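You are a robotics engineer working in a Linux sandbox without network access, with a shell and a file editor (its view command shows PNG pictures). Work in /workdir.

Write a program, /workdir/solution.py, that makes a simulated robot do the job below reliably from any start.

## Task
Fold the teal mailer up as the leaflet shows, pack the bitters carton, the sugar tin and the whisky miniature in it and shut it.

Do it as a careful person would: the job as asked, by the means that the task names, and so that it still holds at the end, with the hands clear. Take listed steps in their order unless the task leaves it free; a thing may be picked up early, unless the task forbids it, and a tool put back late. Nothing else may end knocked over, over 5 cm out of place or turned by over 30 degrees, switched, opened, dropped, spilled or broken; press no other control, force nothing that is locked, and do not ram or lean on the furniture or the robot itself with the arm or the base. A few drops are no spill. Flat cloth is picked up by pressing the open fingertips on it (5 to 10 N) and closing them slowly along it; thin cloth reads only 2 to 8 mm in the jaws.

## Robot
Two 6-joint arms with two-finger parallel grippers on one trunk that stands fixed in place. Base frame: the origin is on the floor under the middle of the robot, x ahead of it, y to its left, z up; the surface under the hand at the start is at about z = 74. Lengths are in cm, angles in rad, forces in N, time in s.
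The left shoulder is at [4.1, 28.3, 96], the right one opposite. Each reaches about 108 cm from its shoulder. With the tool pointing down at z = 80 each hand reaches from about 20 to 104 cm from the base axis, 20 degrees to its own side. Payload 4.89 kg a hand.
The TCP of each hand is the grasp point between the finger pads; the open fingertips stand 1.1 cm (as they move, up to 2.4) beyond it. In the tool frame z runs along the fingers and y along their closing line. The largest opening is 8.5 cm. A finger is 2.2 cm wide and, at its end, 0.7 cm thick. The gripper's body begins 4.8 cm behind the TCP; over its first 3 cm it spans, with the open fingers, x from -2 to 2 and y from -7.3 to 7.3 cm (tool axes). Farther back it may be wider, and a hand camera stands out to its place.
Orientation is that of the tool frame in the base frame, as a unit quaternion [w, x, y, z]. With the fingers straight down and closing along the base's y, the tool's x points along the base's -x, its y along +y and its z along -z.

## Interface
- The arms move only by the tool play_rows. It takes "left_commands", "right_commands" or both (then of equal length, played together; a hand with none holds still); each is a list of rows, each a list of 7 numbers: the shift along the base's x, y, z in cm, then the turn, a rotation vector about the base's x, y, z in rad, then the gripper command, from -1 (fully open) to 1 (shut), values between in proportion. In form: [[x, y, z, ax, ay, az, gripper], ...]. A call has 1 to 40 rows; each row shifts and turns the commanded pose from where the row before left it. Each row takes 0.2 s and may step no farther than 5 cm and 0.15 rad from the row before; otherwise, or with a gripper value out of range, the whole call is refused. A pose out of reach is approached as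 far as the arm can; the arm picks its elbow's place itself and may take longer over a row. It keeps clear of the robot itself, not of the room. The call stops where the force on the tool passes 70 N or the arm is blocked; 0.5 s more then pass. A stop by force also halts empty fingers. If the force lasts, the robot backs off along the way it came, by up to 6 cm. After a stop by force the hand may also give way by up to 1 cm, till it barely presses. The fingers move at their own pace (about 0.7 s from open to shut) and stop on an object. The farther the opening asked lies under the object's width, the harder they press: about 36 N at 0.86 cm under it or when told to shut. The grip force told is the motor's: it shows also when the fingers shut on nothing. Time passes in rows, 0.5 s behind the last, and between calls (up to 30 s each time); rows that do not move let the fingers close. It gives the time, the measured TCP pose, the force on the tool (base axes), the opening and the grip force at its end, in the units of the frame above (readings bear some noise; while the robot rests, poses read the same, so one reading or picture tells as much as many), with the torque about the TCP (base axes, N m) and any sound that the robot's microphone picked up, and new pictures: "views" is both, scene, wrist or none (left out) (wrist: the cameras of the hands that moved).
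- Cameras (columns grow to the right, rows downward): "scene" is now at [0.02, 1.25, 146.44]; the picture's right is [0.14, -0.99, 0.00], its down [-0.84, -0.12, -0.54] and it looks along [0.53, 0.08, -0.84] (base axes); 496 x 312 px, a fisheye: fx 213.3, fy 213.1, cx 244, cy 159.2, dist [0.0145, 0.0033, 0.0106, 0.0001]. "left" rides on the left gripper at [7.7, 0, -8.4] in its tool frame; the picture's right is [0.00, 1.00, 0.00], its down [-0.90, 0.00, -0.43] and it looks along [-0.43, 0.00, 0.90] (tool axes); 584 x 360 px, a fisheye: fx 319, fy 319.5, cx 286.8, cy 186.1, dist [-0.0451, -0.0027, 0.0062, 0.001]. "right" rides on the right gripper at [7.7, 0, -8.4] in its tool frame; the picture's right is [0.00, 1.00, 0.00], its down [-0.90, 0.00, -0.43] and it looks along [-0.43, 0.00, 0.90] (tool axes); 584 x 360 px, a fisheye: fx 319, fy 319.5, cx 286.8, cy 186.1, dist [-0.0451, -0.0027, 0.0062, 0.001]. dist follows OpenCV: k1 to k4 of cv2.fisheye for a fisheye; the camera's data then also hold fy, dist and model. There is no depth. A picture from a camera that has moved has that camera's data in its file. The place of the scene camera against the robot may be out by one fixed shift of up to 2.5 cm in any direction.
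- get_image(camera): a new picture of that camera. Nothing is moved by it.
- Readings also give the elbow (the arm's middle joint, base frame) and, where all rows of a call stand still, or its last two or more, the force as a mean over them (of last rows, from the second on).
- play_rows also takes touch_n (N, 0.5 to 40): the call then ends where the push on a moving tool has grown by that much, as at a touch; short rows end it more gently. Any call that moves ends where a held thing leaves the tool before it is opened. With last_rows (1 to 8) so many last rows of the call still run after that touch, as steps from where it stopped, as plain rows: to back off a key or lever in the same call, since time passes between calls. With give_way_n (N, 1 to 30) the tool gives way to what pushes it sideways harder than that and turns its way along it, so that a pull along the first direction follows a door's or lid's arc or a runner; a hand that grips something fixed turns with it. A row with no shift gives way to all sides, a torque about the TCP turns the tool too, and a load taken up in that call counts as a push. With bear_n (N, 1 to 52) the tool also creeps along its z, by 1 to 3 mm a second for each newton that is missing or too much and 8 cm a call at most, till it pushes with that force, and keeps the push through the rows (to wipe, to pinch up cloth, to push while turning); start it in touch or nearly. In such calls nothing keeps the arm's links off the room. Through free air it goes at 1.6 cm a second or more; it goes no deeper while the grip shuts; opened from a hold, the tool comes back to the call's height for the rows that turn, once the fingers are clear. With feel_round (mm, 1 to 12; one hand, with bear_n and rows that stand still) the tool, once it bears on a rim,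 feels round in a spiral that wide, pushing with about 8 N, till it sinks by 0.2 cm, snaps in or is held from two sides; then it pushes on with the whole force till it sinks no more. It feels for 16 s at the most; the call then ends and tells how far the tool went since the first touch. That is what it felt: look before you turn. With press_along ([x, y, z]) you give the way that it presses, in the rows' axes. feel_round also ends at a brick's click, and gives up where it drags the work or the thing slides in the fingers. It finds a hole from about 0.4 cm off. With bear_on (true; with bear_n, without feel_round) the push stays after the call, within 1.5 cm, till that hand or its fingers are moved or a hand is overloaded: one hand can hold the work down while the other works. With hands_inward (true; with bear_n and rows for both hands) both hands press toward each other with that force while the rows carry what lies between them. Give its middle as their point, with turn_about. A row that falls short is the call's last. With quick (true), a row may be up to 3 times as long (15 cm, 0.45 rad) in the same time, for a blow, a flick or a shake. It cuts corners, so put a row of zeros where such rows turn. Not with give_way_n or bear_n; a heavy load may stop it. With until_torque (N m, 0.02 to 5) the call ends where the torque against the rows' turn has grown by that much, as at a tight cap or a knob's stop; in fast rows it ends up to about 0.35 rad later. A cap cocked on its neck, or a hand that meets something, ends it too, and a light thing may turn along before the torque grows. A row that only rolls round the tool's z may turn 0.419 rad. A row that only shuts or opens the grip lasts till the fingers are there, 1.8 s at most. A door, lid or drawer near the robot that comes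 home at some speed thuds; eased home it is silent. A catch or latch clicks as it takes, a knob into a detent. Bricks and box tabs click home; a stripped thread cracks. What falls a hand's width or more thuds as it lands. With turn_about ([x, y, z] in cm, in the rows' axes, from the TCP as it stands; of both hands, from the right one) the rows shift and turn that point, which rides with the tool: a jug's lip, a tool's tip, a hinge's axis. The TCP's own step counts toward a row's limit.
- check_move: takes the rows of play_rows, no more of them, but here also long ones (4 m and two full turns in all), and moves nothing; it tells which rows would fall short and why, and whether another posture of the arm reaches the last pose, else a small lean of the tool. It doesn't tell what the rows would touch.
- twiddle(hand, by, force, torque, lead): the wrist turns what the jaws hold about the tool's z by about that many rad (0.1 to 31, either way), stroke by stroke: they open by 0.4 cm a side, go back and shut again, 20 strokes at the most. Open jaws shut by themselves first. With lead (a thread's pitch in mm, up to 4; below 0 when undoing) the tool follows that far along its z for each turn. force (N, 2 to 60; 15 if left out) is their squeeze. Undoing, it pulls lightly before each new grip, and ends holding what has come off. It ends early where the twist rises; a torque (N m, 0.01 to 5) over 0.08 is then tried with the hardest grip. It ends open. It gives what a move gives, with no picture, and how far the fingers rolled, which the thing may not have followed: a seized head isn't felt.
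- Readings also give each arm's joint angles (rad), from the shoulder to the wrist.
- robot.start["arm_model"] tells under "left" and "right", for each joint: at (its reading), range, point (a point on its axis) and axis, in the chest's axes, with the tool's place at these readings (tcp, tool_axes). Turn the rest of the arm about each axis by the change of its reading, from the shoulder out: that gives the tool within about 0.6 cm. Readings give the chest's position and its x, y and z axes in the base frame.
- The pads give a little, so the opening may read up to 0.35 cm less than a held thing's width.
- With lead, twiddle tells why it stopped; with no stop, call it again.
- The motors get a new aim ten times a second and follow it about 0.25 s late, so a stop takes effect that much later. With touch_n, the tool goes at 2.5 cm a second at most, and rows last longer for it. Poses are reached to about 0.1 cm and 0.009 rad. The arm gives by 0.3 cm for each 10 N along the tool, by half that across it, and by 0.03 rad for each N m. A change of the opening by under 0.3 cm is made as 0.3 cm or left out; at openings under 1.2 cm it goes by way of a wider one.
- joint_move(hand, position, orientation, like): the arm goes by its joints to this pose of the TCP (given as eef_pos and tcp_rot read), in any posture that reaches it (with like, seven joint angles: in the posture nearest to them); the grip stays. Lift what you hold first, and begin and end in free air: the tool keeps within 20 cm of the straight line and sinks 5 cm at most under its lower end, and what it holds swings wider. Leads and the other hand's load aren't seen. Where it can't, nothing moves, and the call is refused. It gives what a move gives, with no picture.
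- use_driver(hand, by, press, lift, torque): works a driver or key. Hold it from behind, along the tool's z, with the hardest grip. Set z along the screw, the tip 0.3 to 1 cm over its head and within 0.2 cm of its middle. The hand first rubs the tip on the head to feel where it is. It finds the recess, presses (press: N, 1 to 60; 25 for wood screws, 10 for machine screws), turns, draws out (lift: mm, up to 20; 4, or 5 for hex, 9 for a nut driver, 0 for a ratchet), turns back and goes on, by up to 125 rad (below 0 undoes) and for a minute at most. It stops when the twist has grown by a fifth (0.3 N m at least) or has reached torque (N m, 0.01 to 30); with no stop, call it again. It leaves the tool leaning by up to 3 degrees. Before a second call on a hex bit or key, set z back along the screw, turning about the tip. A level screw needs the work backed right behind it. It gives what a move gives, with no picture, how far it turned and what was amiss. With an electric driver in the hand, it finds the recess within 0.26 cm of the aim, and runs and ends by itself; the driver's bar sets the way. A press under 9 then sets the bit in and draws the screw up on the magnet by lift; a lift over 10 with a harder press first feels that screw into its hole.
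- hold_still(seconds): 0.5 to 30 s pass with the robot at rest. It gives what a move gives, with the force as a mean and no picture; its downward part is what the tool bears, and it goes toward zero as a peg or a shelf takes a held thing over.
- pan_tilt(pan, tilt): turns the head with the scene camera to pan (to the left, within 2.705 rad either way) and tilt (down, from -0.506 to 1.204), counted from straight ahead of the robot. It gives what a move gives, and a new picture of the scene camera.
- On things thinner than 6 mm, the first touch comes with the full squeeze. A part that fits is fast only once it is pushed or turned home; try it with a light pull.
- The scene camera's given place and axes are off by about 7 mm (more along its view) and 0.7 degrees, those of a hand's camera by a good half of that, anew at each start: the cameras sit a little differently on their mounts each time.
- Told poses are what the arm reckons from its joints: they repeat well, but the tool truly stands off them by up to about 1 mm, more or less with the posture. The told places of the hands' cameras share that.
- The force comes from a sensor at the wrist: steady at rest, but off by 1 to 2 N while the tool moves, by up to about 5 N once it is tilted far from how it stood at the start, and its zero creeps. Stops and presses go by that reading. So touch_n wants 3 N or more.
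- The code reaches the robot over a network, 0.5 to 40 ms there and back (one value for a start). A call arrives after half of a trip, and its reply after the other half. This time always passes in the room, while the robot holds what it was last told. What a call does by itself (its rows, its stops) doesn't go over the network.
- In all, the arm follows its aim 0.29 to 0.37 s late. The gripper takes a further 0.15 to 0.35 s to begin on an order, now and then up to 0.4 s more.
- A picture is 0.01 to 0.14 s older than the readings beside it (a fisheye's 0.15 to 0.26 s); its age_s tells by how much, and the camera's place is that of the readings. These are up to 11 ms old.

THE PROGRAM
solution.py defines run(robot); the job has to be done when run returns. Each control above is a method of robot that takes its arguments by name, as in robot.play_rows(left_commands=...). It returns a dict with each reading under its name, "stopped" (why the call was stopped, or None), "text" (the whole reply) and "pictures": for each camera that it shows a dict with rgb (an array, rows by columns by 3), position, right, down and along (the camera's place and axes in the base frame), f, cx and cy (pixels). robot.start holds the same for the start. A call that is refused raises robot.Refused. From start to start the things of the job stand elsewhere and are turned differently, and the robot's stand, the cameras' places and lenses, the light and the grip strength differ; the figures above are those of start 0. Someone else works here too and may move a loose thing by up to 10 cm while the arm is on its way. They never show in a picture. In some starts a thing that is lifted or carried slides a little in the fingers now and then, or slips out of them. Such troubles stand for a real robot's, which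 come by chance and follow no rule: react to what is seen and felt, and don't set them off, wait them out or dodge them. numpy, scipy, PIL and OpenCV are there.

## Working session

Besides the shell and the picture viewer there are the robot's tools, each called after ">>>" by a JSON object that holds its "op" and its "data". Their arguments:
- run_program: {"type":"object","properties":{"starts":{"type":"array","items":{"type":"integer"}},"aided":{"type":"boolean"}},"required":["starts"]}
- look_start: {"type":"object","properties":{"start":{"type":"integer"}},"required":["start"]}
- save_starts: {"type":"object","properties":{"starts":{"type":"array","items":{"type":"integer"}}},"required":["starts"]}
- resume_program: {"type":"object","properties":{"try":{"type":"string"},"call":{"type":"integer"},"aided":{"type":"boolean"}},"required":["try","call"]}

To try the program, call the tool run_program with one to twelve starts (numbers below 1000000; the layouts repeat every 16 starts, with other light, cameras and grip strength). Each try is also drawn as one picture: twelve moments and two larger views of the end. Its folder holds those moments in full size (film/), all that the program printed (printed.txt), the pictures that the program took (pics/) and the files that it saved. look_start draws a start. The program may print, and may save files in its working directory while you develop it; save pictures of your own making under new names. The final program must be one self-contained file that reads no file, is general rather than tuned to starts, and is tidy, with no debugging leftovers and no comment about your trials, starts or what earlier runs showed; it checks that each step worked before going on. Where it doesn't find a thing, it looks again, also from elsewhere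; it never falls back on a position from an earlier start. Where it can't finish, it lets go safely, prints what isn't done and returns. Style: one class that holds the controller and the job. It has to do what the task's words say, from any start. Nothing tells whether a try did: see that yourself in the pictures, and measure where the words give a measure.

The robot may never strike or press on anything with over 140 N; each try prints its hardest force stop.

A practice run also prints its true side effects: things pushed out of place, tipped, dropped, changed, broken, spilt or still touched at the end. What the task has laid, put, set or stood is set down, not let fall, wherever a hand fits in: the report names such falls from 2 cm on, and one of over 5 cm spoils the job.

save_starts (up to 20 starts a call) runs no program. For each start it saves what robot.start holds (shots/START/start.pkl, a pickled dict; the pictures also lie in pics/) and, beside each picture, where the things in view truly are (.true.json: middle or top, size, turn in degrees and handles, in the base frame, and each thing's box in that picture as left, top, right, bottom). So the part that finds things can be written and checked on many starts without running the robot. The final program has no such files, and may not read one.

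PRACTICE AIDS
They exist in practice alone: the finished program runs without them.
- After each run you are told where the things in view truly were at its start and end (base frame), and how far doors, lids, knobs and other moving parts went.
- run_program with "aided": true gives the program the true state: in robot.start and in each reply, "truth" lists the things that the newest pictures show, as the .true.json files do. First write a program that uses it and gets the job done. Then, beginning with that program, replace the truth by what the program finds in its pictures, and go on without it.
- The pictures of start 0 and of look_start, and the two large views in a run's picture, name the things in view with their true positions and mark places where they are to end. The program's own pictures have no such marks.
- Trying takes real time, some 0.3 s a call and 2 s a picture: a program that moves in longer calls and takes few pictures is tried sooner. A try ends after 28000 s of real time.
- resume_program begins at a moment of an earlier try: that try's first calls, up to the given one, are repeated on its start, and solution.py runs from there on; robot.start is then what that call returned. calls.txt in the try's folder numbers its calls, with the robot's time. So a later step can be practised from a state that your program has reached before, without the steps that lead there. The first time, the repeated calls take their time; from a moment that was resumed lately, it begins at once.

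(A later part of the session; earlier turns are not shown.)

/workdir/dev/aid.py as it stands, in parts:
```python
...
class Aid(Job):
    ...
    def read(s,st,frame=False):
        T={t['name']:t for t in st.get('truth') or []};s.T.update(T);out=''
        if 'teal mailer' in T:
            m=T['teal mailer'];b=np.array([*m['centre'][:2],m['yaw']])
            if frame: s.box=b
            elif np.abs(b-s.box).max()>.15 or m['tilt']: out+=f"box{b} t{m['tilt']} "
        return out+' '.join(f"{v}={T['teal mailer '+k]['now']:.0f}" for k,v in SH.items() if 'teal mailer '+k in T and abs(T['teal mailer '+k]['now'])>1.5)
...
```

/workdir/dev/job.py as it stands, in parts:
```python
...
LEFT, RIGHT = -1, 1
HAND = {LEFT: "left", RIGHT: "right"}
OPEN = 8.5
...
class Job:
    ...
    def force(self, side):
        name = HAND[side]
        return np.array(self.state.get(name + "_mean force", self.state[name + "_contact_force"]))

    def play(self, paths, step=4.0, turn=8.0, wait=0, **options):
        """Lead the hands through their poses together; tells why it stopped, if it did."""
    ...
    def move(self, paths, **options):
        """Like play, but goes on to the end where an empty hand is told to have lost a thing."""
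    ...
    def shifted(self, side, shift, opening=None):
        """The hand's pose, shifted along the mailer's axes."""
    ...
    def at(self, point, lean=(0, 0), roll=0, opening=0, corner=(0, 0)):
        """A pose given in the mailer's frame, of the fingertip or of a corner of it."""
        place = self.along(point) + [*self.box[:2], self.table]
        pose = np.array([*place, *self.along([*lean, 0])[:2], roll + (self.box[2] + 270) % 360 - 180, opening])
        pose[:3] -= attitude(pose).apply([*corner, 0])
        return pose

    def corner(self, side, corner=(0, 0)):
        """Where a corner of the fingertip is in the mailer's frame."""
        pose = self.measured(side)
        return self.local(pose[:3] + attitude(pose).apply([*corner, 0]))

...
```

```bash
cd /workdir && ls && cat dev/job.py && cat dev/aid.py && cat solution.py
```

```text
dev
pics
runs
shots
solution.py
start0
tmp
"""Fold a roll-end mailer, pack three things in it and shut it."""
import re

import cv2
import numpy as np
from scipy.spatial.transform import Rotation as Rot

LEFT, RIGHT = -1, 1
HAND = {LEFT: "left", RIGHT: "right"}
OPEN = 8.5
CARD = 0.28
DOWN = Rot.from_matrix(np.diag([-1.0, 1.0, -1.0]))


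def spin(degrees):
    return Rot.from_euler("z", degrees, degrees=True)


def tip_reach(opening):
    """How far the fingertips stand beyond the TCP."""
    return np.sqrt(5.75 ** 2 - (opening / 2 - 0.57) ** 2) - 3.32


def attitude(pose):
    """A pose is [fingertip x, y, z, lean x, lean y, roll, opening]; the lean is that of the tool's body."""
    return Rot.from_rotvec([-pose[4], pose[3], 0], degrees=True) * spin(pose[5]) * DOWN


def tcp_of(pose):
    return pose[:3] - attitude(pose).apply([0, 0, tip_reach(pose[6])])


class Job:
    def __init__(self, robot):
        self.robot = robot
        self.state = robot.start
        self.aim = {side: self.measured(side) for side in HAND}
        self.table = 74.0
        self.box = np.array([60.0, 0.0, -90.0])

    # ------------------------------------------------------------------ arms
    def measured(self, side):
        name = HAND[side]
        w, x, y, z = self.state[name + "_tcp_rot"]
        turn = Rot.from_quat([x, y, z, w])
        back = -turn.apply([0, 0, 1])
        flat = np.hypot(back[0], back[1]) + 1e-9
        lean = back[:2] / flat * np.degrees(np.arctan2(flat, back[2]))
        rest = Rot.from_rotvec([lean[1], -lean[0], 0], degrees=True) * turn * DOWN.inv()
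        opening = float(np.clip(self.state[name + "_grip_width"], 0, OPEN))
        tip = np.array(self.state[name + "_eef_pos"]) - back * tip_reach(opening)
        return np.array([*tip, *lean, rest.as_rotvec(degrees=True)[2], opening])

    def resync(self, side):
        """Take the measured pose for the commanded one; the opening asked stays."""
        pose = self.measured(side)
        opening = self.aim[side][6]
        pose[:3] += attitude(pose).apply([0, 0, tip_reach(opening) - tip_reach(pose[6])])
        pose[6] = opening
        self.aim[side] = pose

    def force(self, side):
        name = HAND[side]
        return np.array(self.state.get(name + "_mean force", self.state[name + "_contact_force"]))

    def play(self, paths, step=4.0, turn=8.0, wait=0, **options):
        """Lead the hands through their poses together; tells why it stopped, if it did."""
        tracks = {side: [] for side in paths}
        last = {side: self.aim[side] for side in paths}
        for k in range(max(map(len, paths.values()))):
            goal = {side: np.array(path[min(k, len(path) - 1)], float) for side, path in paths.items()}
            count = 1
            for side in paths:
                change = goal[side] - last[side]
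                angle = np.linalg.norm(change[3:5]) + abs(change[5])
                count = max(count, np.linalg.norm(change[:3]) / step, angle / turn)
            for side in paths:
                tracks[side] += list(np.linspace(last[side], goal[side], int(np.ceil(count - 1e-6)) + 1)[1:])
            last = goal
        for side in paths:
            tracks[side] += [last[side]] * wait
        done, total = 0, len(next(iter(tracks.values())))
        while done < total:
            part = {side: [self.aim[side]] + track[done:done + 40] for side, track in tracks.items()}
            rows = {HAND[side] + "_commands": self.rows(poses) for side, poses in part.items()}
            self.state = self.robot.play_rows(**rows, **options)
            stopped = self.state["stopped"]
            for side, poses in part.items():
                self.aim[side] = poses[-1]
                error = self.measured(side) - poses[-1]
                astray = np.linalg.norm(error[:2]) > 0.13 or abs(error[2]) > 0.13 or np.abs(error[3:6]).max() > 0.6
                if stopped or "bear_n" in options or (astray and np.linalg.norm(self.force(side)) < 2.5):
                    self.resync(side)
            if stopped:
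                return stopped
            done += 40
        return None

    @staticmethod
    def rows(poses):
        rows = []
        for a, b in zip(poses, poses[1:]):
            turn = (attitude(b) * attitude(a).inv()).as_rotvec()
            rows.append([float(v) for v in (*(tcp_of(b) - tcp_of(a)), *turn, np.clip(1 - 2 * b[6] / OPEN, -1, 1))])
        return rows

    def move(self, paths, **options):
        """Like play, but goes on to the end where an empty hand is told to have lost a thing."""
        stopped = self.play(paths, **options)
        for _ in range(3):
            if not stopped or "left the tool" not in stopped:
                break
            side = next(iter(paths))
            nearest = np.argmin([np.linalg.norm((p - self.aim[side])[:3]) for p in paths[side]])
            paths = {side: path[min(nearest, len(path) - 1):] for side, path in paths.items()}
            stopped = self.play(paths, **options)
        return stopped

    def shifted(self, side, shift, opening=None):
        """The hand's pose, shifted along the mailer's axes."""
        pose = self.aim[side].copy()
        pose[:3] += self.along(shift)
        if opening is not None:
            pose[:3] += attitude(pose).apply([0, 0, tip_reach(opening) - tip_reach(pose[6])])
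            pose[6] = opening
        return pose

    def along(self, vector):
        return spin(self.box[2]).apply(vector)

    def local(self, point):
        return spin(-self.box[2]).apply(point[:3] - np.array([*self.box[:2], self.table]))

    def at(self, point, lean=(0, 0), roll=0, opening=0, corner=(0, 0)):
        """A pose given in the mailer's frame, of the fingertip or of a corner of it."""
        place = self.along(point) + [*self.box[:2], self.table]
        pose = np.array([*place, *self.along([*lean, 0])[:2], roll + (self.box[2] + 270) % 360 - 180, opening])
        pose[:3] -= attitude(pose).apply([*corner, 0])
        return pose

    def corner(self, side, corner=(0, 0)):
        """Where a corner of the fingertip is in the mailer's frame."""
        pose = self.measured(side)
        return self.local(pose[:3] + attitude(pose).apply([*corner, 0]))

    def touch(self, side, shift, force=3.5, step=0.3):
        return self.play({side: [self.shifted(side, shift)]}, step=step, touch_n=force) is not None

    def hold_down(self, side, force):
        self.play({side: [self.shifted(side, [0, 0, -1.0])]}, step=0.4, touch_n=4)
        self.play({side: [self.aim[side]]}, wait=3, bear_n=force, bear_on=True, press_along=[0, 0, -1])

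    def note(self, text):
        pass

    # --------------------------------------------------------------- folding
    def lift_edge(self, side, point, roll, lean_to, height):
        """Get a flat panel's edge off the table by the grip of the pad's narrow side on it."""
        inward = [-side, 0, 0]
        corner = (1.1 if roll * side < 0 else -1.1, 0)
        x, y = point
        self.move({side: [self.at([x + side * 0.8, y, 0.6], (-2 * side, 0), roll, 0, corner)]})
        self.touch(side, [0, 0, -1.2], step=0.25)
        self.touch(side, [-side * 1.8, 0, 0], step=0.2)
        x, y, z = self.corner(side, corner)
        self.note("edge")
        path = [self.at([x, y, z + height * t], (side * (lean_to * t - 2), 0), roll, 0, corner)
                for t in np.linspace(0, 1, 11)]
        self.play({side: path[:1] * 3 + path}, step=0.4, bear_n=4, press_along=list(self.along(inward)))
        self.note("lifted")
        return corner

    def raise_back_wall(self):
        side, roll = LEFT, 90
        self.move({RIGHT: [self.at([1.5, -3.8, 6], (0, -40), 0, OPEN), self.at([1.5, -3.8, 0.8], (0, -40), 0, OPEN, (1.1, 0))],
                   side: [self.at([-16, 18.6, 8], (0, 0), roll), self.at([-15, 18.6, 3], (0, 0), roll)]})
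        self.hold_down(RIGHT, 30)
        corner = self.lift_edge(side, (-13.05, 18.6), roll, 22, 2.2)
        x, y, z = self.corner(side, corner)
        path = [self.at([x + 0.25 * t, y - 0.3 * t, z + 0.8 * t], (-20 - 40 * t, 0), roll, 0, corner)
                for t in np.linspace(0, 1, 7)]
        self.play({side: path}, step=0.5)
        self.note("leaned")
        path = []
        for angle in np.arange(12, 143, 5):
            depth = min(2.5, 0.5 + (angle - 12) / 8)
            a = np.radians(angle)
            behind = 1.1 * abs(np.cos(a)) + 0.9 * np.sin(a) + depth * 0.58 * max(0, np.cos(a))
            path.append(self.at([-13.05 + depth, 5.66 + 13 * np.cos(a) + behind * np.sin(a),
                                 13 * np.sin(a) - behind * np.cos(a)], (-60, 0), roll))
        self.play({side: path[:6]}, step=1.3)
        self.note("under")
        self.play({side: path[6:16]}, step=2)
        self.note("90")
        self.play({side: path[16:]}, step=2, wait=30)
        self.note("over")
        self.play({side: path[:9:-3]}, step=3)
        self.note("back")
import sys, numpy as np
from job import *
np.set_printoptions(precision=2,suppress=True,linewidth=200)
SH={'front wall':'F','back wall':'B','lid':'Lid','tuck flap':'T','left outer wall':'LO','left wall top':'LT','left inner wall':'LI','right outer wall':'RO','right wall top':'RT','right inner wall':'RI','left front ear':'LFe','right front ear':'RFe','left back ear':'LBe','right back ear':'RBe','left lid wing':'LW','right lid wing':'RW'}
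class Counter:
    def __init__(s,r): s.r=r;s.n=0;s.start=r.start;s.Refused=r.Refused
    def __getattr__(s,k):
        f=getattr(s.r,k)
        def g(**kw):
            s.n+=1;out=f(**kw)
            extra=[l for l in out.get('text','').split('\n') if any(w in l for w in('sound','heard','short','blocked','reach','passed','near')) and k!='check_move']
            if extra: print('   !',s.n,' | '.join(extra)[:200])
            return out
        return g
class Aid(Job):
    cams=('scene',)
    def __init__(s,robot):
        super().__init__(Counter(robot));s.T={};s.last={};s.read(robot.start,True)
    def read(s,st,frame=False):
        T={t['name']:t for t in st.get('truth') or []};s.T.update(T);out=''
        if 'teal mailer' in T:
            m=T['teal mailer'];b=np.array([*m['centre'][:2],m['yaw']])
            if frame: s.box=b
            elif np.abs(b-s.box).max()>.15 or m['tilt']: out+=f"box{b} t{m['tilt']} "
        return out+' '.join(f"{v}={T['teal mailer '+k]['now']:.0f}" for k,v in SH.items() if 'teal mailer '+k in T and abs(T['teal mailer '+k]['now'])>1.5)
    def sync(s,cam='scene'):
        t=s.read(s.robot.get_image(camera=cam),True);print(f'[{s.robot.n}] sync',s.box,t)
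    def note(s,text):
        t=' / '.join(s.read(s.robot.get_image(camera=c)) for c in s.cams)
        h=' '.join(f"{HAND[k][0]}{s.corner(k)}F{spin(-s.box[2]).apply(s.force(k)).round(1)}" for k in HAND)
        print(f'[{s.robot.n}] {text}: {h} {t}'.replace('  ',' ').replace('  ',' '))
    def drag2(s,pl,pr,goal,n=7):
        s.move({LEFT:[s.at([*pl,6]),s.at([*pl,.8])],RIGHT:[s.at([*pr,6]),s.at([*pr,.8])]})
        s.play({k:[s.shifted(k,[0,0,-.5])] for k in HAND},step=.3,wait=4,bear_n=n,press_along=[0,0,-1])
        s.note('pressed')
        b0=s.box.copy();z={k:s.corner(k)[2] for k in HAND};P={LEFT:[],RIGHT:[]}
        for t in np.linspace(0,1,7)[1:]:
            s.box=b0+t*(np.array(goal)-b0)
            P[LEFT].append(s.at([*pl,z[LEFT]]));P[RIGHT].append(s.at([*pr,z[RIGHT]]))
        s.play(P,step=1.2,bear_n=n,press_along=[0,0,-1])
        s.note('dragged')
        s.move({k:[s.shifted(k,[0,0,8])] for k in HAND})
import sys; sys.path.insert(0,'/workdir/dev')
from aid import *
def run(robot):
    j=Aid(robot)
    j.drag2((-13,0),(13,0),(56,3,-90))
    j.sync()
    j.raise_back_wall()
```

```bash
cd /workdir && cat dev/cam.py && cat dev/lib.py && cat dev/arm.py && ls runs && ls shots/0 shots/0/pics
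```

```text
import json, numpy as np, cv2
def load(path):
    c=json.load(open(path.replace('.png','.json')))
    c={k:(np.array(v) if isinstance(v,list) else v) for k,v in c.items()}
    c['rgb']=cv2.imread(path)[:,:,::-1].copy()
    return c
def project(c,P):
    d=np.asarray(P,float)-c['position']
    x,y,z=d@c['right'],d@c['down'],d@c['along']
    r=np.hypot(x,y)+1e-12; t=np.arctan2(r,z); k=c['dist']; t2=t*t
    td=t*(1+t2*(k[0]+t2*(k[1]+t2*(k[2]+t2*k[3]))))
    return np.stack([c['cx']+c['f']*td*x/r,c['cy']+c['fy']*td*y/r],-1)
def rays(c,uv):
    uv=np.asarray(uv,float)
    x=(uv[...,0]-c['cx'])/c['f'];y=(uv[...,1]-c['cy'])/c['fy']
    td=np.hypot(x,y)+1e-12;t=td.copy();k=c['dist']
    for _ in range(8):
        t2=t*t;t=td/(1+t2*(k[0]+t2*(k[1]+t2*(k[2]+t2*k[3]))))
    s=np.sin(t)/td
    return (x*s)[...,None]*c['right']+(y*s)[...,None]*c['down']+np.cos(t)[...,None]*c['along']
def ortho(c,origin,yaw,x0,x1,y0,y1,res,z):
    xs=np.arange(x0,x1,res);ys=np.arange(y1,y0,-res)
    X,Y=np.meshgrid(xs,ys);cs,sn=np.cos(yaw),np.sin(yaw)
    P=np.stack([origin[0]+cs*X-sn*Y,origin[1]+sn*X+cs*Y,np.full_like(X,z)],-1)
    uv=project(c,P).astype(np.float32)
    return cv2.remap(c['rgb'],uv[...,0],uv[...,1],cv2.INTER_CUBIC)
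import numpy as np, json
from scipy.spatial.transform import Rotation as Rot
np.set_printoptions(precision=2,suppress=True,linewidth=200)
def R_of(q): return Rot.from_quat([q[1],q[2],q[3],q[0]])
def unit(v): v=np.array(v,float); return v/np.linalg.norm(v)
def ori(z,x):
    z=unit(z);x=np.array(x,float);x=unit(x-z*(x@z));return Rot.from_matrix(np.c_[x,np.cross(z,x),z])
def lean(az,deg,cam):
    """tool whose body leans by deg towards azimuth az; camera towards azimuth cam (before the lean)"""
    a=np.radians(az);c=np.radians(cam)
    return Rot.from_rotvec(np.radians(deg)*np.array([-np.sin(a),np.cos(a),0]))*ori([0,0,-1],[np.cos(c),np.sin(c),0])
SH={'front wall':'F','back wall':'B','lid':'Lid','tuck flap':'T','left outer wall':'LO','left wall top':'LT','left inner wall':'LI','right outer wall':'RO','right wall top':'RT','right inner wall':'RI','left front ear':'LFe','right front ear':'RFe','left back ear':'LBe','right back ear':'RBe','left lid wing':'LW','right lid wing':'RW'}
class C:
    def __init__(s,robot):
        s.r=robot;s.st=robot.start;s.n=0
        s.g={h:(-1 if s.st[h+'_grip_width']>8 else 1-2*s.st[h+'_grip_width']/8.5) for h in('left','right')}
        s.cmd={};s.sync('left');s.sync('right')
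        s.o=np.array([0,0,74.]);s.M=Rot.identity();s.T={}
        s.see(s.st)
    def see(s,st,setframe=True,tag=''):
        T={t['name']:t for t in st.get('truth') or []};s.T.update(T)
        if 'teal mailer' in T:
            m=T['teal mailer']
            ys=[np.radians(m['yaw'])]
            P=lambda n:np.array(T['teal mailer '+n]['pivot'])
            if setframe:
                s.o=np.array([*m['centre'][:2],74.]);s.M=Rot.from_euler('z',ys[0])
            print(tag,'box',m['centre'],m['yaw'],'t',m['tilt'],end=' ')
        print(' '.join(f"{v}={T['teal mailer '+k]['now']:.0f}" for k,v in SH.items() if 'teal mailer '+k in T and abs(T['teal mailer '+k]['now'])>.5))
    def look(s,cam='scene',tag='',setframe=True):
        s.n+=1;s.see(s.r.get_image(camera=cam),setframe,f'[{s.n}] '+tag)
    def sync(s,h): s.cmd[h]=(np.array(s.st[h+'_eef_pos']),R_of(s.st[h+'_tcp_rot']))
    def aim(s,h): return s.M.inv().apply(s.cmd[h][0]-s.o),s.M.inv()*s.cmd[h][1]
    def pose(s,h):
        "TCP pose in box frame"
        return s.M.inv().apply(np.array(s.st[h+'_eef_pos'])-s.o),s.M.inv()*R_of(s.st[h+'_tcp_rot'])
    def force(s,h): return s.M.inv().apply(s.st.get(h+'_mean force',s.st[h+'_contact_force']))
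    def tip(s,h,off=(0,0,2.4)):
        p,R=s.pose(h);return p+R.apply(off)
    def rows(s,paths,step,rstep):
        "paths: hand -> list of (tcp,R,g)"
        out={h:[] for h in paths};cur={h:s.aim(h) for h in paths}
        for k in range(max(len(p) for p in paths.values())):
            seg={}
            for h,P in paths.items():
                p,R,g=P[min(k,len(P)-1)]
                seg[h]=(s.M.apply(np.array(p)-cur[h][0]),s.M.apply((R*cur[h][1].inv()).as_rotvec()),s.g[h] if g is None else g);cur[h]=(np.array(p,float),R);s.g[h]=seg[h][2]
            n=int(max(1,*[np.ceil(max(np.linalg.norm(d)/step,np.linalg.norm(r)/rstep)) for d,r,g in seg.values()]))
            for h,(d,r,g) in seg.items(): out[h]+=[[*map(float,d/n),*map(float,r/n),float(g)]]*n
        return out
    def play(s,paths,step=3.,rstep=.12,wait=0,quiet=False,tag='',**kw):
        out=s.rows(paths,step,rstep)
        for h in out: out[h]+=[[0]*6+[float(s.g[h])]]*wait
        n=len(next(iter(out.values())))
        for i in range(0,n,40):
            k=dict(kw)
            if i+40<n: k.pop('views',None)
            s.st=s.r.play_rows(**{h+'_commands':v[i:i+40] for h,v in out.items()},**k);s.n+=1
            for h,v in out.items():
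                p,R=s.cmd[h];P=[(p,R)]
                for r in v[i:i+40]:
                    for _ in range(10):
                        p=p+np.array(r[:3])/10;R=Rot.from_rotvec(np.array(r[3:6])/10)*R;P.append((p,R))
                if s.st['stopped']:
                    m=np.array(s.st[h+'_eef_pos']);Rm=R_of(s.st[h+'_tcp_rot'])
                    p,R=min(P,key=lambda e:np.linalg.norm(e[0]-m)+10*(e[1]*Rm.inv()).magnitude())
                    if np.linalg.norm(p-m)>.6:p,R=m,Rm
                s.cmd[h]=(p,R)
                if 'bear_n' in kw or 'give_way_n' in kw: s.sync(h)
            if s.st['stopped']: break
        extra=[l for l in s.st['text'].split('\n') if not l.startswith(('left_','right_','chest','head','time_s','left joints','right joints'))]
        if not quiet or extra:
            msg=f'[{s.n}] {tag}'
            for h in paths:
                e=s.pose(h)[0]-paths[h][-1][0];a=np.degrees((s.pose(h)[1]*paths[h][-1][1].inv()).magnitude())
                msg+=f" {h[0]}: tip{s.tip(h)} "+(f"err{e} {a:.1f}d " if np.linalg.norm(e)>.2 or a>1 else "")+f"F{s.force(h)}"+(f" w{s.st[h+'_grip_width']}" if 0<s.st[h+'_grip_width']<8.4 else "")
            print(msg,' | '.join(extra).replace('the force on the tool changed by as much as was asked','TOUCH').replace("; the commanded pose now lies on the row's line, as far along as the tool got",'')[:300])
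        if kw.get('views','none')!='none': s.see(s.st,False,'   ')
        return s.st
    def W(s,tip,R,g=None,off=(0,0,2.4)): return (np.array(tip,float)-R.apply(off),R,g)
    def go(s,h,tip,R=None,g=None,off=(0,0,2.4),**kw):
        if R is None:R=s.aim(h)[1]
        return s.play({h:[s.W(tip,R,g,off)]},**kw)
    def by(s,h,d,g=None,**kw):
        p,R=s.aim(h);return s.play({h:[(p+d,R,g)]},**kw)
    def hold(s,h,n=15,on=True):
        s.by(h,[0,0,-3],touch_n=4,step=.4,tag='touch')
        s.by(h,[0,0,0],bear_n=n,bear_on=on,wait=4,press_along=[0,0,-1],tag='bear')

TH=0.28
PAN={ # parent, pivot xy, outward xy, length
 'F':(None,(0,-5.66),(0,-1),6.42),'B':(None,(0,5.66),(0,1),6.47),
 'Lid':('B',(0,12.13),(0,1),10.97),'T':('Lid',(0,23.1),(0,1),5.85)}
for S,sg in(('L',-1),('R',1)):
    PAN.update({S+'O':(None,(9.33*sg,0),(sg,0),6.5),S+'T':(S+'O',(15.83*sg,0),(sg,0),.68),S+'I':(S+'T',(16.51*sg,0),(sg,0),6.2),
     S+'Fe':('F',(8.98*sg,-8.97),(sg,0),5.06),S+'Be':('B',(8.98*sg,8.97),(sg,0),5.06),S+'W':('Lid',(8.2*sg,17.5),(sg,0),4.85)})
def fk(n,A):
    "returns R,t mapping flat-blank coordinates to folded ones"
    if n is None: return Rot.identity(),np.zeros(3)
    par,pv,out,L=PAN[n];R,t=fk(par,A);pv=np.array([*pv,TH/2])
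    Q=Rot.from_rotvec(np.radians(A.get(n,0))*np.cross([*out,0],[0,0,1]))
    return R*Q,R.apply(pv-Q.apply(pv))+t
def pt(n,A,p):
    R,t=fk(n,A);return R.apply(p)+t
import numpy as np, pickle
from scipy.spatial.transform import Rotation as Rot
AM=pickle.load(open('/workdir/shots/0/start.pkl','rb'))['arm_model']
class Arm:
    def __init__(s,h):
        m=AM[h];k=[0,1,3,4,5,6]
        s.q0=np.array(m['at'])[k];s.rng=np.array(m['range'])[k];s.pt=np.array(m['point'])[k]+[0,0,96];s.ax=np.array(m['axis'])[k]
        s.ax/=np.linalg.norm(s.ax,axis=1)[:,None]
        s.tcp=np.array(m['tcp'])+[0,0,96];s.R=Rot.from_matrix(np.array(m['tool_axes']).T).as_matrix()
    def fk(s,q):
        R=np.eye(3);t=np.zeros(3);P=[];A=[]
        Qs=Rot.from_rotvec(s.ax*(q-s.q0)[:,None]).as_matrix()
        for i in range(6):
            P.append(R@s.pt[i]+t);A.append(R@s.ax[i])
            t=t+R@(s.pt[i]-Qs[i]@s.pt[i]);R=R@Qs[i]
        return R@s.tcp+t,R@s.R,np.array(P),np.array(A)
    def ik(s,p,R,q=None):
        q=(s.q0 if q is None else q).copy()
        for it in range(60):
            t,Q,P,A=s.fk(q)
            e=np.r_[p-t,20*Rot.from_matrix(R@Q.T).as_rotvec()]
            if np.linalg.norm(e)<.01:break
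            J=np.r_[np.cross(A,t-P).T,20*A.T]
            dq=J.T@np.linalg.solve(J@J.T+.5*np.eye(6),e)
            q+=dq*min(1,.4/np.abs(dq).max())
            q[2]=max(q[2],.035)
        return q,np.linalg.norm(e)
if __name__=='__main__':
    from lib import *
    a=Arm('left')
    for x0 in (50,66):
      for name,yaw,tip,R in [('lift',45,(0,30,0),lean(90,0,-90)),('45',45,(0,21,16),lean(90,45,-90)),('100',45,(0,0,21),lean(90,45,-90)),('135',45,(0,2,4),lean(90,25,-90)),
        ('side',0,(-24,0,0),lean(180,0,180)),('side45',0,(-18,0,9),lean(180,45,180)),('home',0,(-7,0,2),lean(0,15,180))]:
        M=Rot.from_euler('z',np.radians(yaw-90));p=M.apply(np.array(tip)-R.apply([0,0,2.4]))+[x0,0,74]
        q,e=a.ik(p,(M*R).as_matrix());print(x0,name,p,q,round(e,2))
002_start0
003_start0
004_start0
005_start0
006_start0
007_start0
008_start0
009_start0
010_start0
011_start0
012_start0
shots/0:
pics
start.pkl

shots/0/pics:
000_left.json
000_left.png
000_left.true.json
000_right.json
000_right.png
000_right.true.json
000_scene.json
000_scene.png
000_scene.true.json
```

View /workdir/start0/pics/000_scene.png

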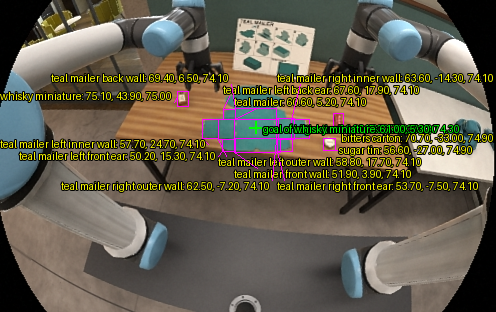

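```bash
cd /workdir && ls runs/012_start0 runs/012_start0/film runs/012_start0/pics | head -60 && cat runs/012_start0/printed.txt && cat runs/012_start0/calls.txt && cat shots/0/pics/000_scene.true.json | head -c 5000
```

```text
runs/012_start0:
calls.txt
film
film.png
pics
printed.txt
solution.py

runs/012_start0/film:
00_0s.png
01_5s.png
02_6s.png
03_14s.png
04_18s.png
05_21s.png
06_23s.png
07_26s.png
08_29s.png
09_39s.png
10_41s.png
11_41s.png

runs/012_start0/pics:
000_left.json
000_left.png
000_right.json
000_right.png
000_scene.json
000_scene.png
003_scene.json
003_scene.png
005_scene.json
005_scene.png
007_scene.json
007_scene.png
015_scene.json
015_scene.png
017_scene.json
017_scene.png
019_scene.json
019_scene.png
021_scene.json
021_scene.png
023_scene.json
023_scene.png
027_scene.json
027_scene.png
029_scene.json
029_scene.png
[3] pressed: l[-12.94 0.03 0.21]F[-1. -1.9 9.1] r[12.99 -0.01 0.28]F[ 0.7 -2.2 8.8] 
[5] dragged: l[-13.11 0.1 0.2 ]F[-2.9 2.2 8.1] r[12.93 0.25 0.27]F[-0.2 3.4 6.6] box[ 57.6 3.6 -86. ] t0 
[7] sync [ 57.6   3.6 -86. ] 
[14] edge: l[-14.83 18.49 -0.06]F[1.1 0. 1.6] r[ 1.48 -2.92 0.91]F[ 3.1 -3.1 31. ] 
[16] lifted: l[-14.3 18.54 1.69]F[-5.3 0.4 -0.8] r[ 1.48 -2.89 0.92]F[ 4.6 -0.6 31.3] box[ 57.6 3.6 -87. ] t0 B=2 LW=17
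[18] leaned: l[-13.35 18.18 1.97]F[-1.2 -3. -0.8] r[ 1.48 -2.89 0.92]F[ 4.4 -0.4 31.4] box[ 57.6 3.6 -87. ] t0 LW=4
[20] under: l[-10.38 17.57 5.78]F[-1. -2.7 -1. ] r[ 1.48 -2.89 0.92]F[ 4.5 -0.6 31.5] box[ 57.6 3.6 -87. ] t0 LW=3
[22] 90: l[-10.39 7.4 12.95]F[-1.1 -2.3 -0.9] r[ 1.48 -2.89 0.92]F[ 3.6 -0.1 31.2] box[ 57.6 3.6 -87. ] t0 
[25] over: l[-10.35 -3.68 9.12]F[-1.1 -2.8 -0.4] r[ 1.47 -2.89 0.92]F[ 3.7 -0.4 31.5] box[ 57.6 3.6 -87. ] t0 
[27] back: l[-10.35 12.39 11.23]F[-0.7 -2.5 -0.2] r[ 1.47 -2.89 0.92]F[ 3.4 -1.4 31.8] box[ 57.6 3.6 -87. ] t0 LW=3
1 2.7 s play_rows
2 4.5 s play_rows
3 4.6 s get_image
4 6.4 s play_rows
5 6.5 s get_image
6 7.5 s play_rows
7 7.6 s get_image
8 11.1 s play_rows
9 12.4 s play_rows
10 13.9 s play_rows
11 14.9 s play_rows
12 16.5 s play_rows
13 17.6 s play_rows
14 17.6 s get_image
15 21.1 s play_rows
16 21.1 s get_image
17 23.2 s play_rows
18 23.3 s get_image
19 26.2 s play_rows
20 26.2 s get_image
21 28.9 s play_rows
22 28.9 s get_image
23 37.6 s play_rows
24 38.5 s play_rows
25 38.5 s get_image
26 41.4 s play_rows
27 41.4 s get_image
{"time_s": 0.0, "things": [{"name": "teal mailer", "centre": [60.6, 5.2, 74.1], "size": [18.6, 11.3, 0.3], "yaw": -81.0, "tilt": 0, "foot_top_z": [74.0, 74.3], "box": [234, 119, 278, 138]}, {"name": "bitters carton", "centre": [70.7, -33.0, 74.9], "size": [8.5, 3.4, 1.8], "yaw": -9.0, "tilt": 0, "foot_top_z": [74.0, 75.8], "box": [333, 113, 343, 130]}, {"name": "teal mailer inside", "top": [61.0, 5.3, 74.3], "size": [14.2, 8.6], "yaw": -81.0}, {"name": "sugar tin", "centre": [56.6, -27.0, 74.9], "size": [5.2, 5.2, 1.8], "yaw": -95.0, "tilt": 0, "foot_top_z": [74.0, 75.8], "box": [323, 138, 335, 150]}, {"name": "whisky miniature", "centre": [75.1, 43.9, 75.0], "size": [9.6, 4.4, 2.1], "yaw": 24.0, "tilt":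 0, "foot_top_z": [74.0, 76.1], "box": [177, 91, 188, 106]}, {"name": "teal mailer left inner wall", "centre": [57.7, 24.7, 74.1], "handles": [[57.3, 27.1, 74.1]], "moves": "turns", "axis": [0.99, 0.15, 0.0], "pivot": [58.2, 21.5, 74.1], "now": 0.0, "shut_open": [90.0, 0.0], "box": [202, 119, 218, 138]}, {"name": "teal mailer left wall top", "centre": [58.2, 21.2, 74.1], "moves": "turns", "axis": [0.99, 0.15, 0.0], "pivot": [58.3, 20.9, 74.1], "now": 0.0, "shut_open": [90.0, 0.0]}, {"name": "teal mailer left front ear", "centre": [50.2, 15.3, 74.1], "handles": [[50.3, 17.3, 74.1]], "moves": "turns", "axis": [0.99, 0.15, 0.0], "pivot": [50.4, 12.8, 74.1], "now": -0.0, "shut_open": [90.0, 0.0], "box": [222, 139, 235, 151]}, {"name": "teal mailer left outer wall", "centre": [58.8, 17.7, 74.1], "moves": "turns", "axis": [0.99, 0.15, 0.0], "pivot": [59.2, 14.4, 74.1], "now": -0.0, "shut_open": [90.0, 0.0], "box": [218, 119, 234, 139]}, {"name": "teal mailer left back ear", "centre": [67.6, 17.9, 74.1], "handles": [[66.9, 19.8, 74.1]], "moves": "turns", "axis": [0.99, 0.15, 0.0], "pivot": [68.2, 15.4, 74.1], "now": 0.0, "shut_open": [90.0, 0.0], "box": [223, 109, 235, 119]}, {"name": "teal mailer front wall", "centre": [51.9, 3.9, 74.1], "moves": "turns", "axis": [-0.15, 0.99, 0.0], "pivot": [55.0, 4.4, 74.1], "now": 0.0, "shut_open": [90.0, 0.0], "box": [234, 138, 280, 152]}, {"name": "teal mailer right inner wall", "centre": [63.6, -14.3, 74.1], "handles": [[63.9, -16.7, 74.1]], "moves": "turns", "axis": [-0.99, -0.15, 0.0], "pivot": [63.1, -11.1, 74.1], "now": 0.0, "shut_open": [90.0, 0.0], "box": [291, 119, 309, 138]}, {"name": "teal mailer right front ear", "centre": [53.7, -7.5, 74.1], "handles": [[54.4, -9.3, 74.1]], "moves": "turns", "axis": [-0.99, -0.15, 0.0], "pivot":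 [53.1, -5.0, 74.1], "now": -0.0, "shut_open": [90.0, 0.0], "box": [277, 138, 292, 151]}, {"name": "teal mailer right wall top", "centre": [63.0, -10.8, 74.1], "moves": "turns", "axis": [-0.99, -0.15, 0.0], "pivot": [63.0, -10.4, 74.1], "now": 0.0, "shut_open": [90.0, 0.0]}, {"name": "teal mailer back wall", "centre": [69.4, 6.5, 74.1], "moves": "turns", "axis": [0.15, -0.99, 0.0], "pivot": [66.2, 6.1, 74.1], "now": -0.0, "shut_open": [90.0, 0.0], "box": [235, 108, 276, 119]}, {"name": "teal mailer right outer wall", "centre": [62.5, -7.2, 74.1], "moves": "turns", "axis": [-0.99, -0.15, 0.0], "pivot": [62.0, -4.0, 74.1], "now": -0.0, "shut_open": [90.0, 0.0], "box": [276, 118, 294, 139]}]}
```

```bash
cd /workdir
cat > solution.py <<'EOF'
import sys; sys.path.insert(0,'/workdir/dev')
from aid import *
def trial(j,name,d,n,opening,lean,roll,step,px=13):
    b0=j.box.copy()
    def P(k,z): return j.at([k*px,0,z],(k*lean,0),-k*roll,opening,(0,0))
    z0=.7+1.1*np.sin(np.radians(lean))
    j.move({k:[P(k,3),P(k,z0)] for k in HAND})
    j.play({k:[j.shifted(k,[0,0,-.5])] for k in HAND},step=.3,wait=3,bear_n=n,press_along=[0,0,-1])
    z={k:j.corner(k)[2] for k in HAND};Q={LEFT:[],RIGHT:[]}
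    for t in np.linspace(0,1,3)[1:]:
        j.box=b0+t*np.array(d)
        for k in HAND:Q[k].append(P(k,z[k]))
    j.play(Q,step=step,bear_n=n,press_along=[0,0,-1])
    f=[j.force(k).round(1) for k in HAND]
    j.move({k:[j.shifted(k,[0,0,3])] for k in HAND})
    j.read(j.robot.get_image(camera='scene'),True)
    print(name,d,'got',j.box-b0,f)
def run(robot):
    j=Aid(robot)
    trial(j,'open 8',(-5,0,-15),8,OPEN,0,0,1.2)
    trial(j,'open 18',(5,0,15),18,OPEN,0,0,1.2)
    trial(j,'open 4',(-5,0,-15),4,OPEN,0,0,1.2)
    trial(j,'open 8 fast',(5,0,15),8,OPEN,0,0,3.5)
    trial(j,'open 8 slow',(-5,0,-15),8,OPEN,0,0,.4)
    trial(j,'closed lean',(5,0,15),8,0,20,-90,1.2)
    trial(j,'open lean',(-5,0,-15),8,OPEN,20,-90,1.2)
    trial(j,'open base',(5,0,15),8,OPEN,20,-90,1.2,7)
EOF
```

```text
(no output)
```

>>> {"op": "run_program", "data": {"starts": [0], "aided": true}}

```text
start 0: the program ran to its end; ended at 56 s after 42 calls; force stops 0; side effects: none; picture: runs/013_start0/film.png
truly, at the start (base frame, cm): teal mailer middle [60.6, 5.2, 74.1], turned -81.0 degrees; bitters carton middle [70.7, -33.0, 74.9], turned -9.0 degrees; teal mailer inside top [61.0, 5.3, 74.3], turned -81.0 degrees; sugar tin middle [56.6, -27.0, 74.9], turned -95.0 degrees; whisky miniature middle [75.1, 43.9, 75.0], turned 24.0 degrees; teal mailer left inner wall middle [57.7, 24.7, 74.1], turned to 0.0 degrees (shut 90.0, open 0.0); teal mailer left wall top middle [58.2, 21.2, 74.1], turned to 0.0 degrees (shut 90.0, open 0.0); teal mailer left front ear middle [50.2, 15.3, 74.1], turned to -0.0 degrees (shut 90.0, open 0.0); teal mailer left outer wall middle [58.8, 17.7, 74.1], turned to -0.0 degrees (shut 90.0, open 0.0); teal mailer left back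 ear middle [67.6, 17.9, 74.1], turned to 0.0 degrees (shut 90.0, open 0.0); teal mailer front wall middle [51.9, 3.9, 74.1], turned to 0.0 degrees (shut 90.0, open 0.0); teal mailer right inner wall middle [63.6, -14.3, 74.1], turned to 0.0 degrees (shut 90.0, open 0.0); teal mailer right front ear middle [53.7, -7.5, 74.1], turned to -0.0 degrees (shut 90.0, open 0.0); teal mailer right wall top middle [63.0, -10.8, 74.1], turned to 0.0 degrees (shut 90.0, open 0.0); teal mailer back wall middle [69.4, 6.5, 74.1], turned to -0.0 degrees (shut 90.0, open 0.0); teal mailer right outer wall middle [62.5, -7.2, 74.1], turned to -0.0 degrees (shut 90.0, open 0.0)
truly, at the end (base frame, cm): teal mailer middle [61.4, 3.6, 74.1], turned -79.0 degrees; bitters carton middle [70.7, -33.0, 74.9], turned -9.0 degrees; teal mailer inside top [61.7, 3.7, 74.3], turned -79.0 degrees; sugar tin middle [56.6, -27.0, 74.9], turned -95.0 degrees; whisky miniature middle [75.1, 43.9, 75.0], turned 24.0 degrees; teal mailer left outer wall middle [58.9, 16.0, 74.2], turned to 0.0 degrees (shut 90.0, open 0.0); teal mailer right outer wall middle [63.8, -8.8, 74.2], turned to 0.0 degrees (shut 90.0, open 0.0); teal mailer right back ear middle [72.2, -6.0, 74.2], turned to 0.1 degrees (shut 90.0, open 0.0); teal mailer left back ear middle [67.8, 16.6, 74.2], turned to 0.0 degrees (shut 90.0, open 0.0); teal mailer right wall top middle [64.4, -12.3, 74.2], turned to 0.5 degrees (shut 90.0, open 0.0); teal mailer left wall top middle [58.3, 19.5, 74.2], turned to 0.6 degrees (shut 90.0, open 0.0); teal mailer back wall middle [70.1, 5.3, 74.1], turned to 0.0 degrees (shut 90.0, open 0.0); teal mailer left front ear middle [50.6, 13.2, 74.2], turned to 0.0 degrees (shut 90.0, open 0.0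); teal mailer right front ear middle [55.0, -9.4, 74.2], turned to 0.2 degrees (shut 90.0, open 0.0); teal mailer right inner wall middle [65.1, -15.8, 74.2], turned to 0.1 degrees (shut 90.0, open 0.0); teal mailer left inner wall middle [57.6, 22.9, 74.2], turned to 0.1 degrees (shut 90.0, open 0.0)
truly, parts that move: teal mailer left inner wall turns from 90 (shut) to 0 (open) degrees: 0 at the start, 0 to 0.4 on the way, 0.1 at the end; teal mailer left wall top turns from 90 (shut) to 0 (open) degrees: 0 at the start, -0.3 to 0.6 on the way, 0.6 at the end; teal mailer left front ear turns from 90 (shut) to 0 (open) degrees: -0 at the start, -0 to -0 on the way, 0 at the end; teal mailer left outer wall turns from 90 (shut) to 0 (open) degrees: -0 at the start, -0 to -0 on the way, 0 at the end; teal mailer left back ear turns from 90 (shut) to 0 (open) degrees: 0 at the start, 0 to 0 on the way, 0 at the end; teal mailer front wall turns from 90 (shut) to 0 (open) degrees: 0 at the start, 0 to 0.1 on the way, 0.1 at the end; teal mailer right inner wall turns from 90 (shut) to 0 (open) degrees: 0 at the start, 0 to 0.4 on the way, 0.1 at the end; teal mailer right front ear turns from 90 (shut) to 0 (open) degrees: -0 at the start, -0 to 0.2 on the way, 0.2 at the end
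open 8 (-5, 0, -15) got [ -3.5  -0.3 -11. ] [array([2.3, 0.1, 8.4]), array([4.2, 0. , 7.4])]
open 18 (5, 0, 15) got [ 4.1 -0.3 13. ] [array([-4.6,  0. , 18.5]), array([-8.1,  0.4, 15.2])]
open 4 (-5, 0, -15) got [-2.8 -0.1 -8. ] [array([ 1.2, -0.6,  3. ]), array([1.2, 0.6, 2.3])]
open 8 fast (5, 0, 15) got [ 3.6 -0.1 10. ] [array([-3.5,  1.3,  7.5]), array([-3.5, -0.7,  6.9])]
open 8 slow (-5, 0, -15) got [ -3.4  -0.3 -10. ] [array([1.2, 0.4, 9.1]), array([ 4.5, -0.2,  8.3])]
closed lean (5, 0, 15) got [ 3.  -0.2  8. ] [array([-3.1,  1.7,  7.1]), array([-3.8, -1.5,  8.6])]
open lean (-5, 0, -15) got [ -3.3  -0.1 -10. ] [array([1.4, 0.9, 6. ]), array([ 4.1, -1.7,  9.4])]
open base (5, 0, 15) got [ 3.1 -0.2 10. ] [array([-3.6,  0.7,  7.4]), array([-3.5, -1.5,  7.4])]
```

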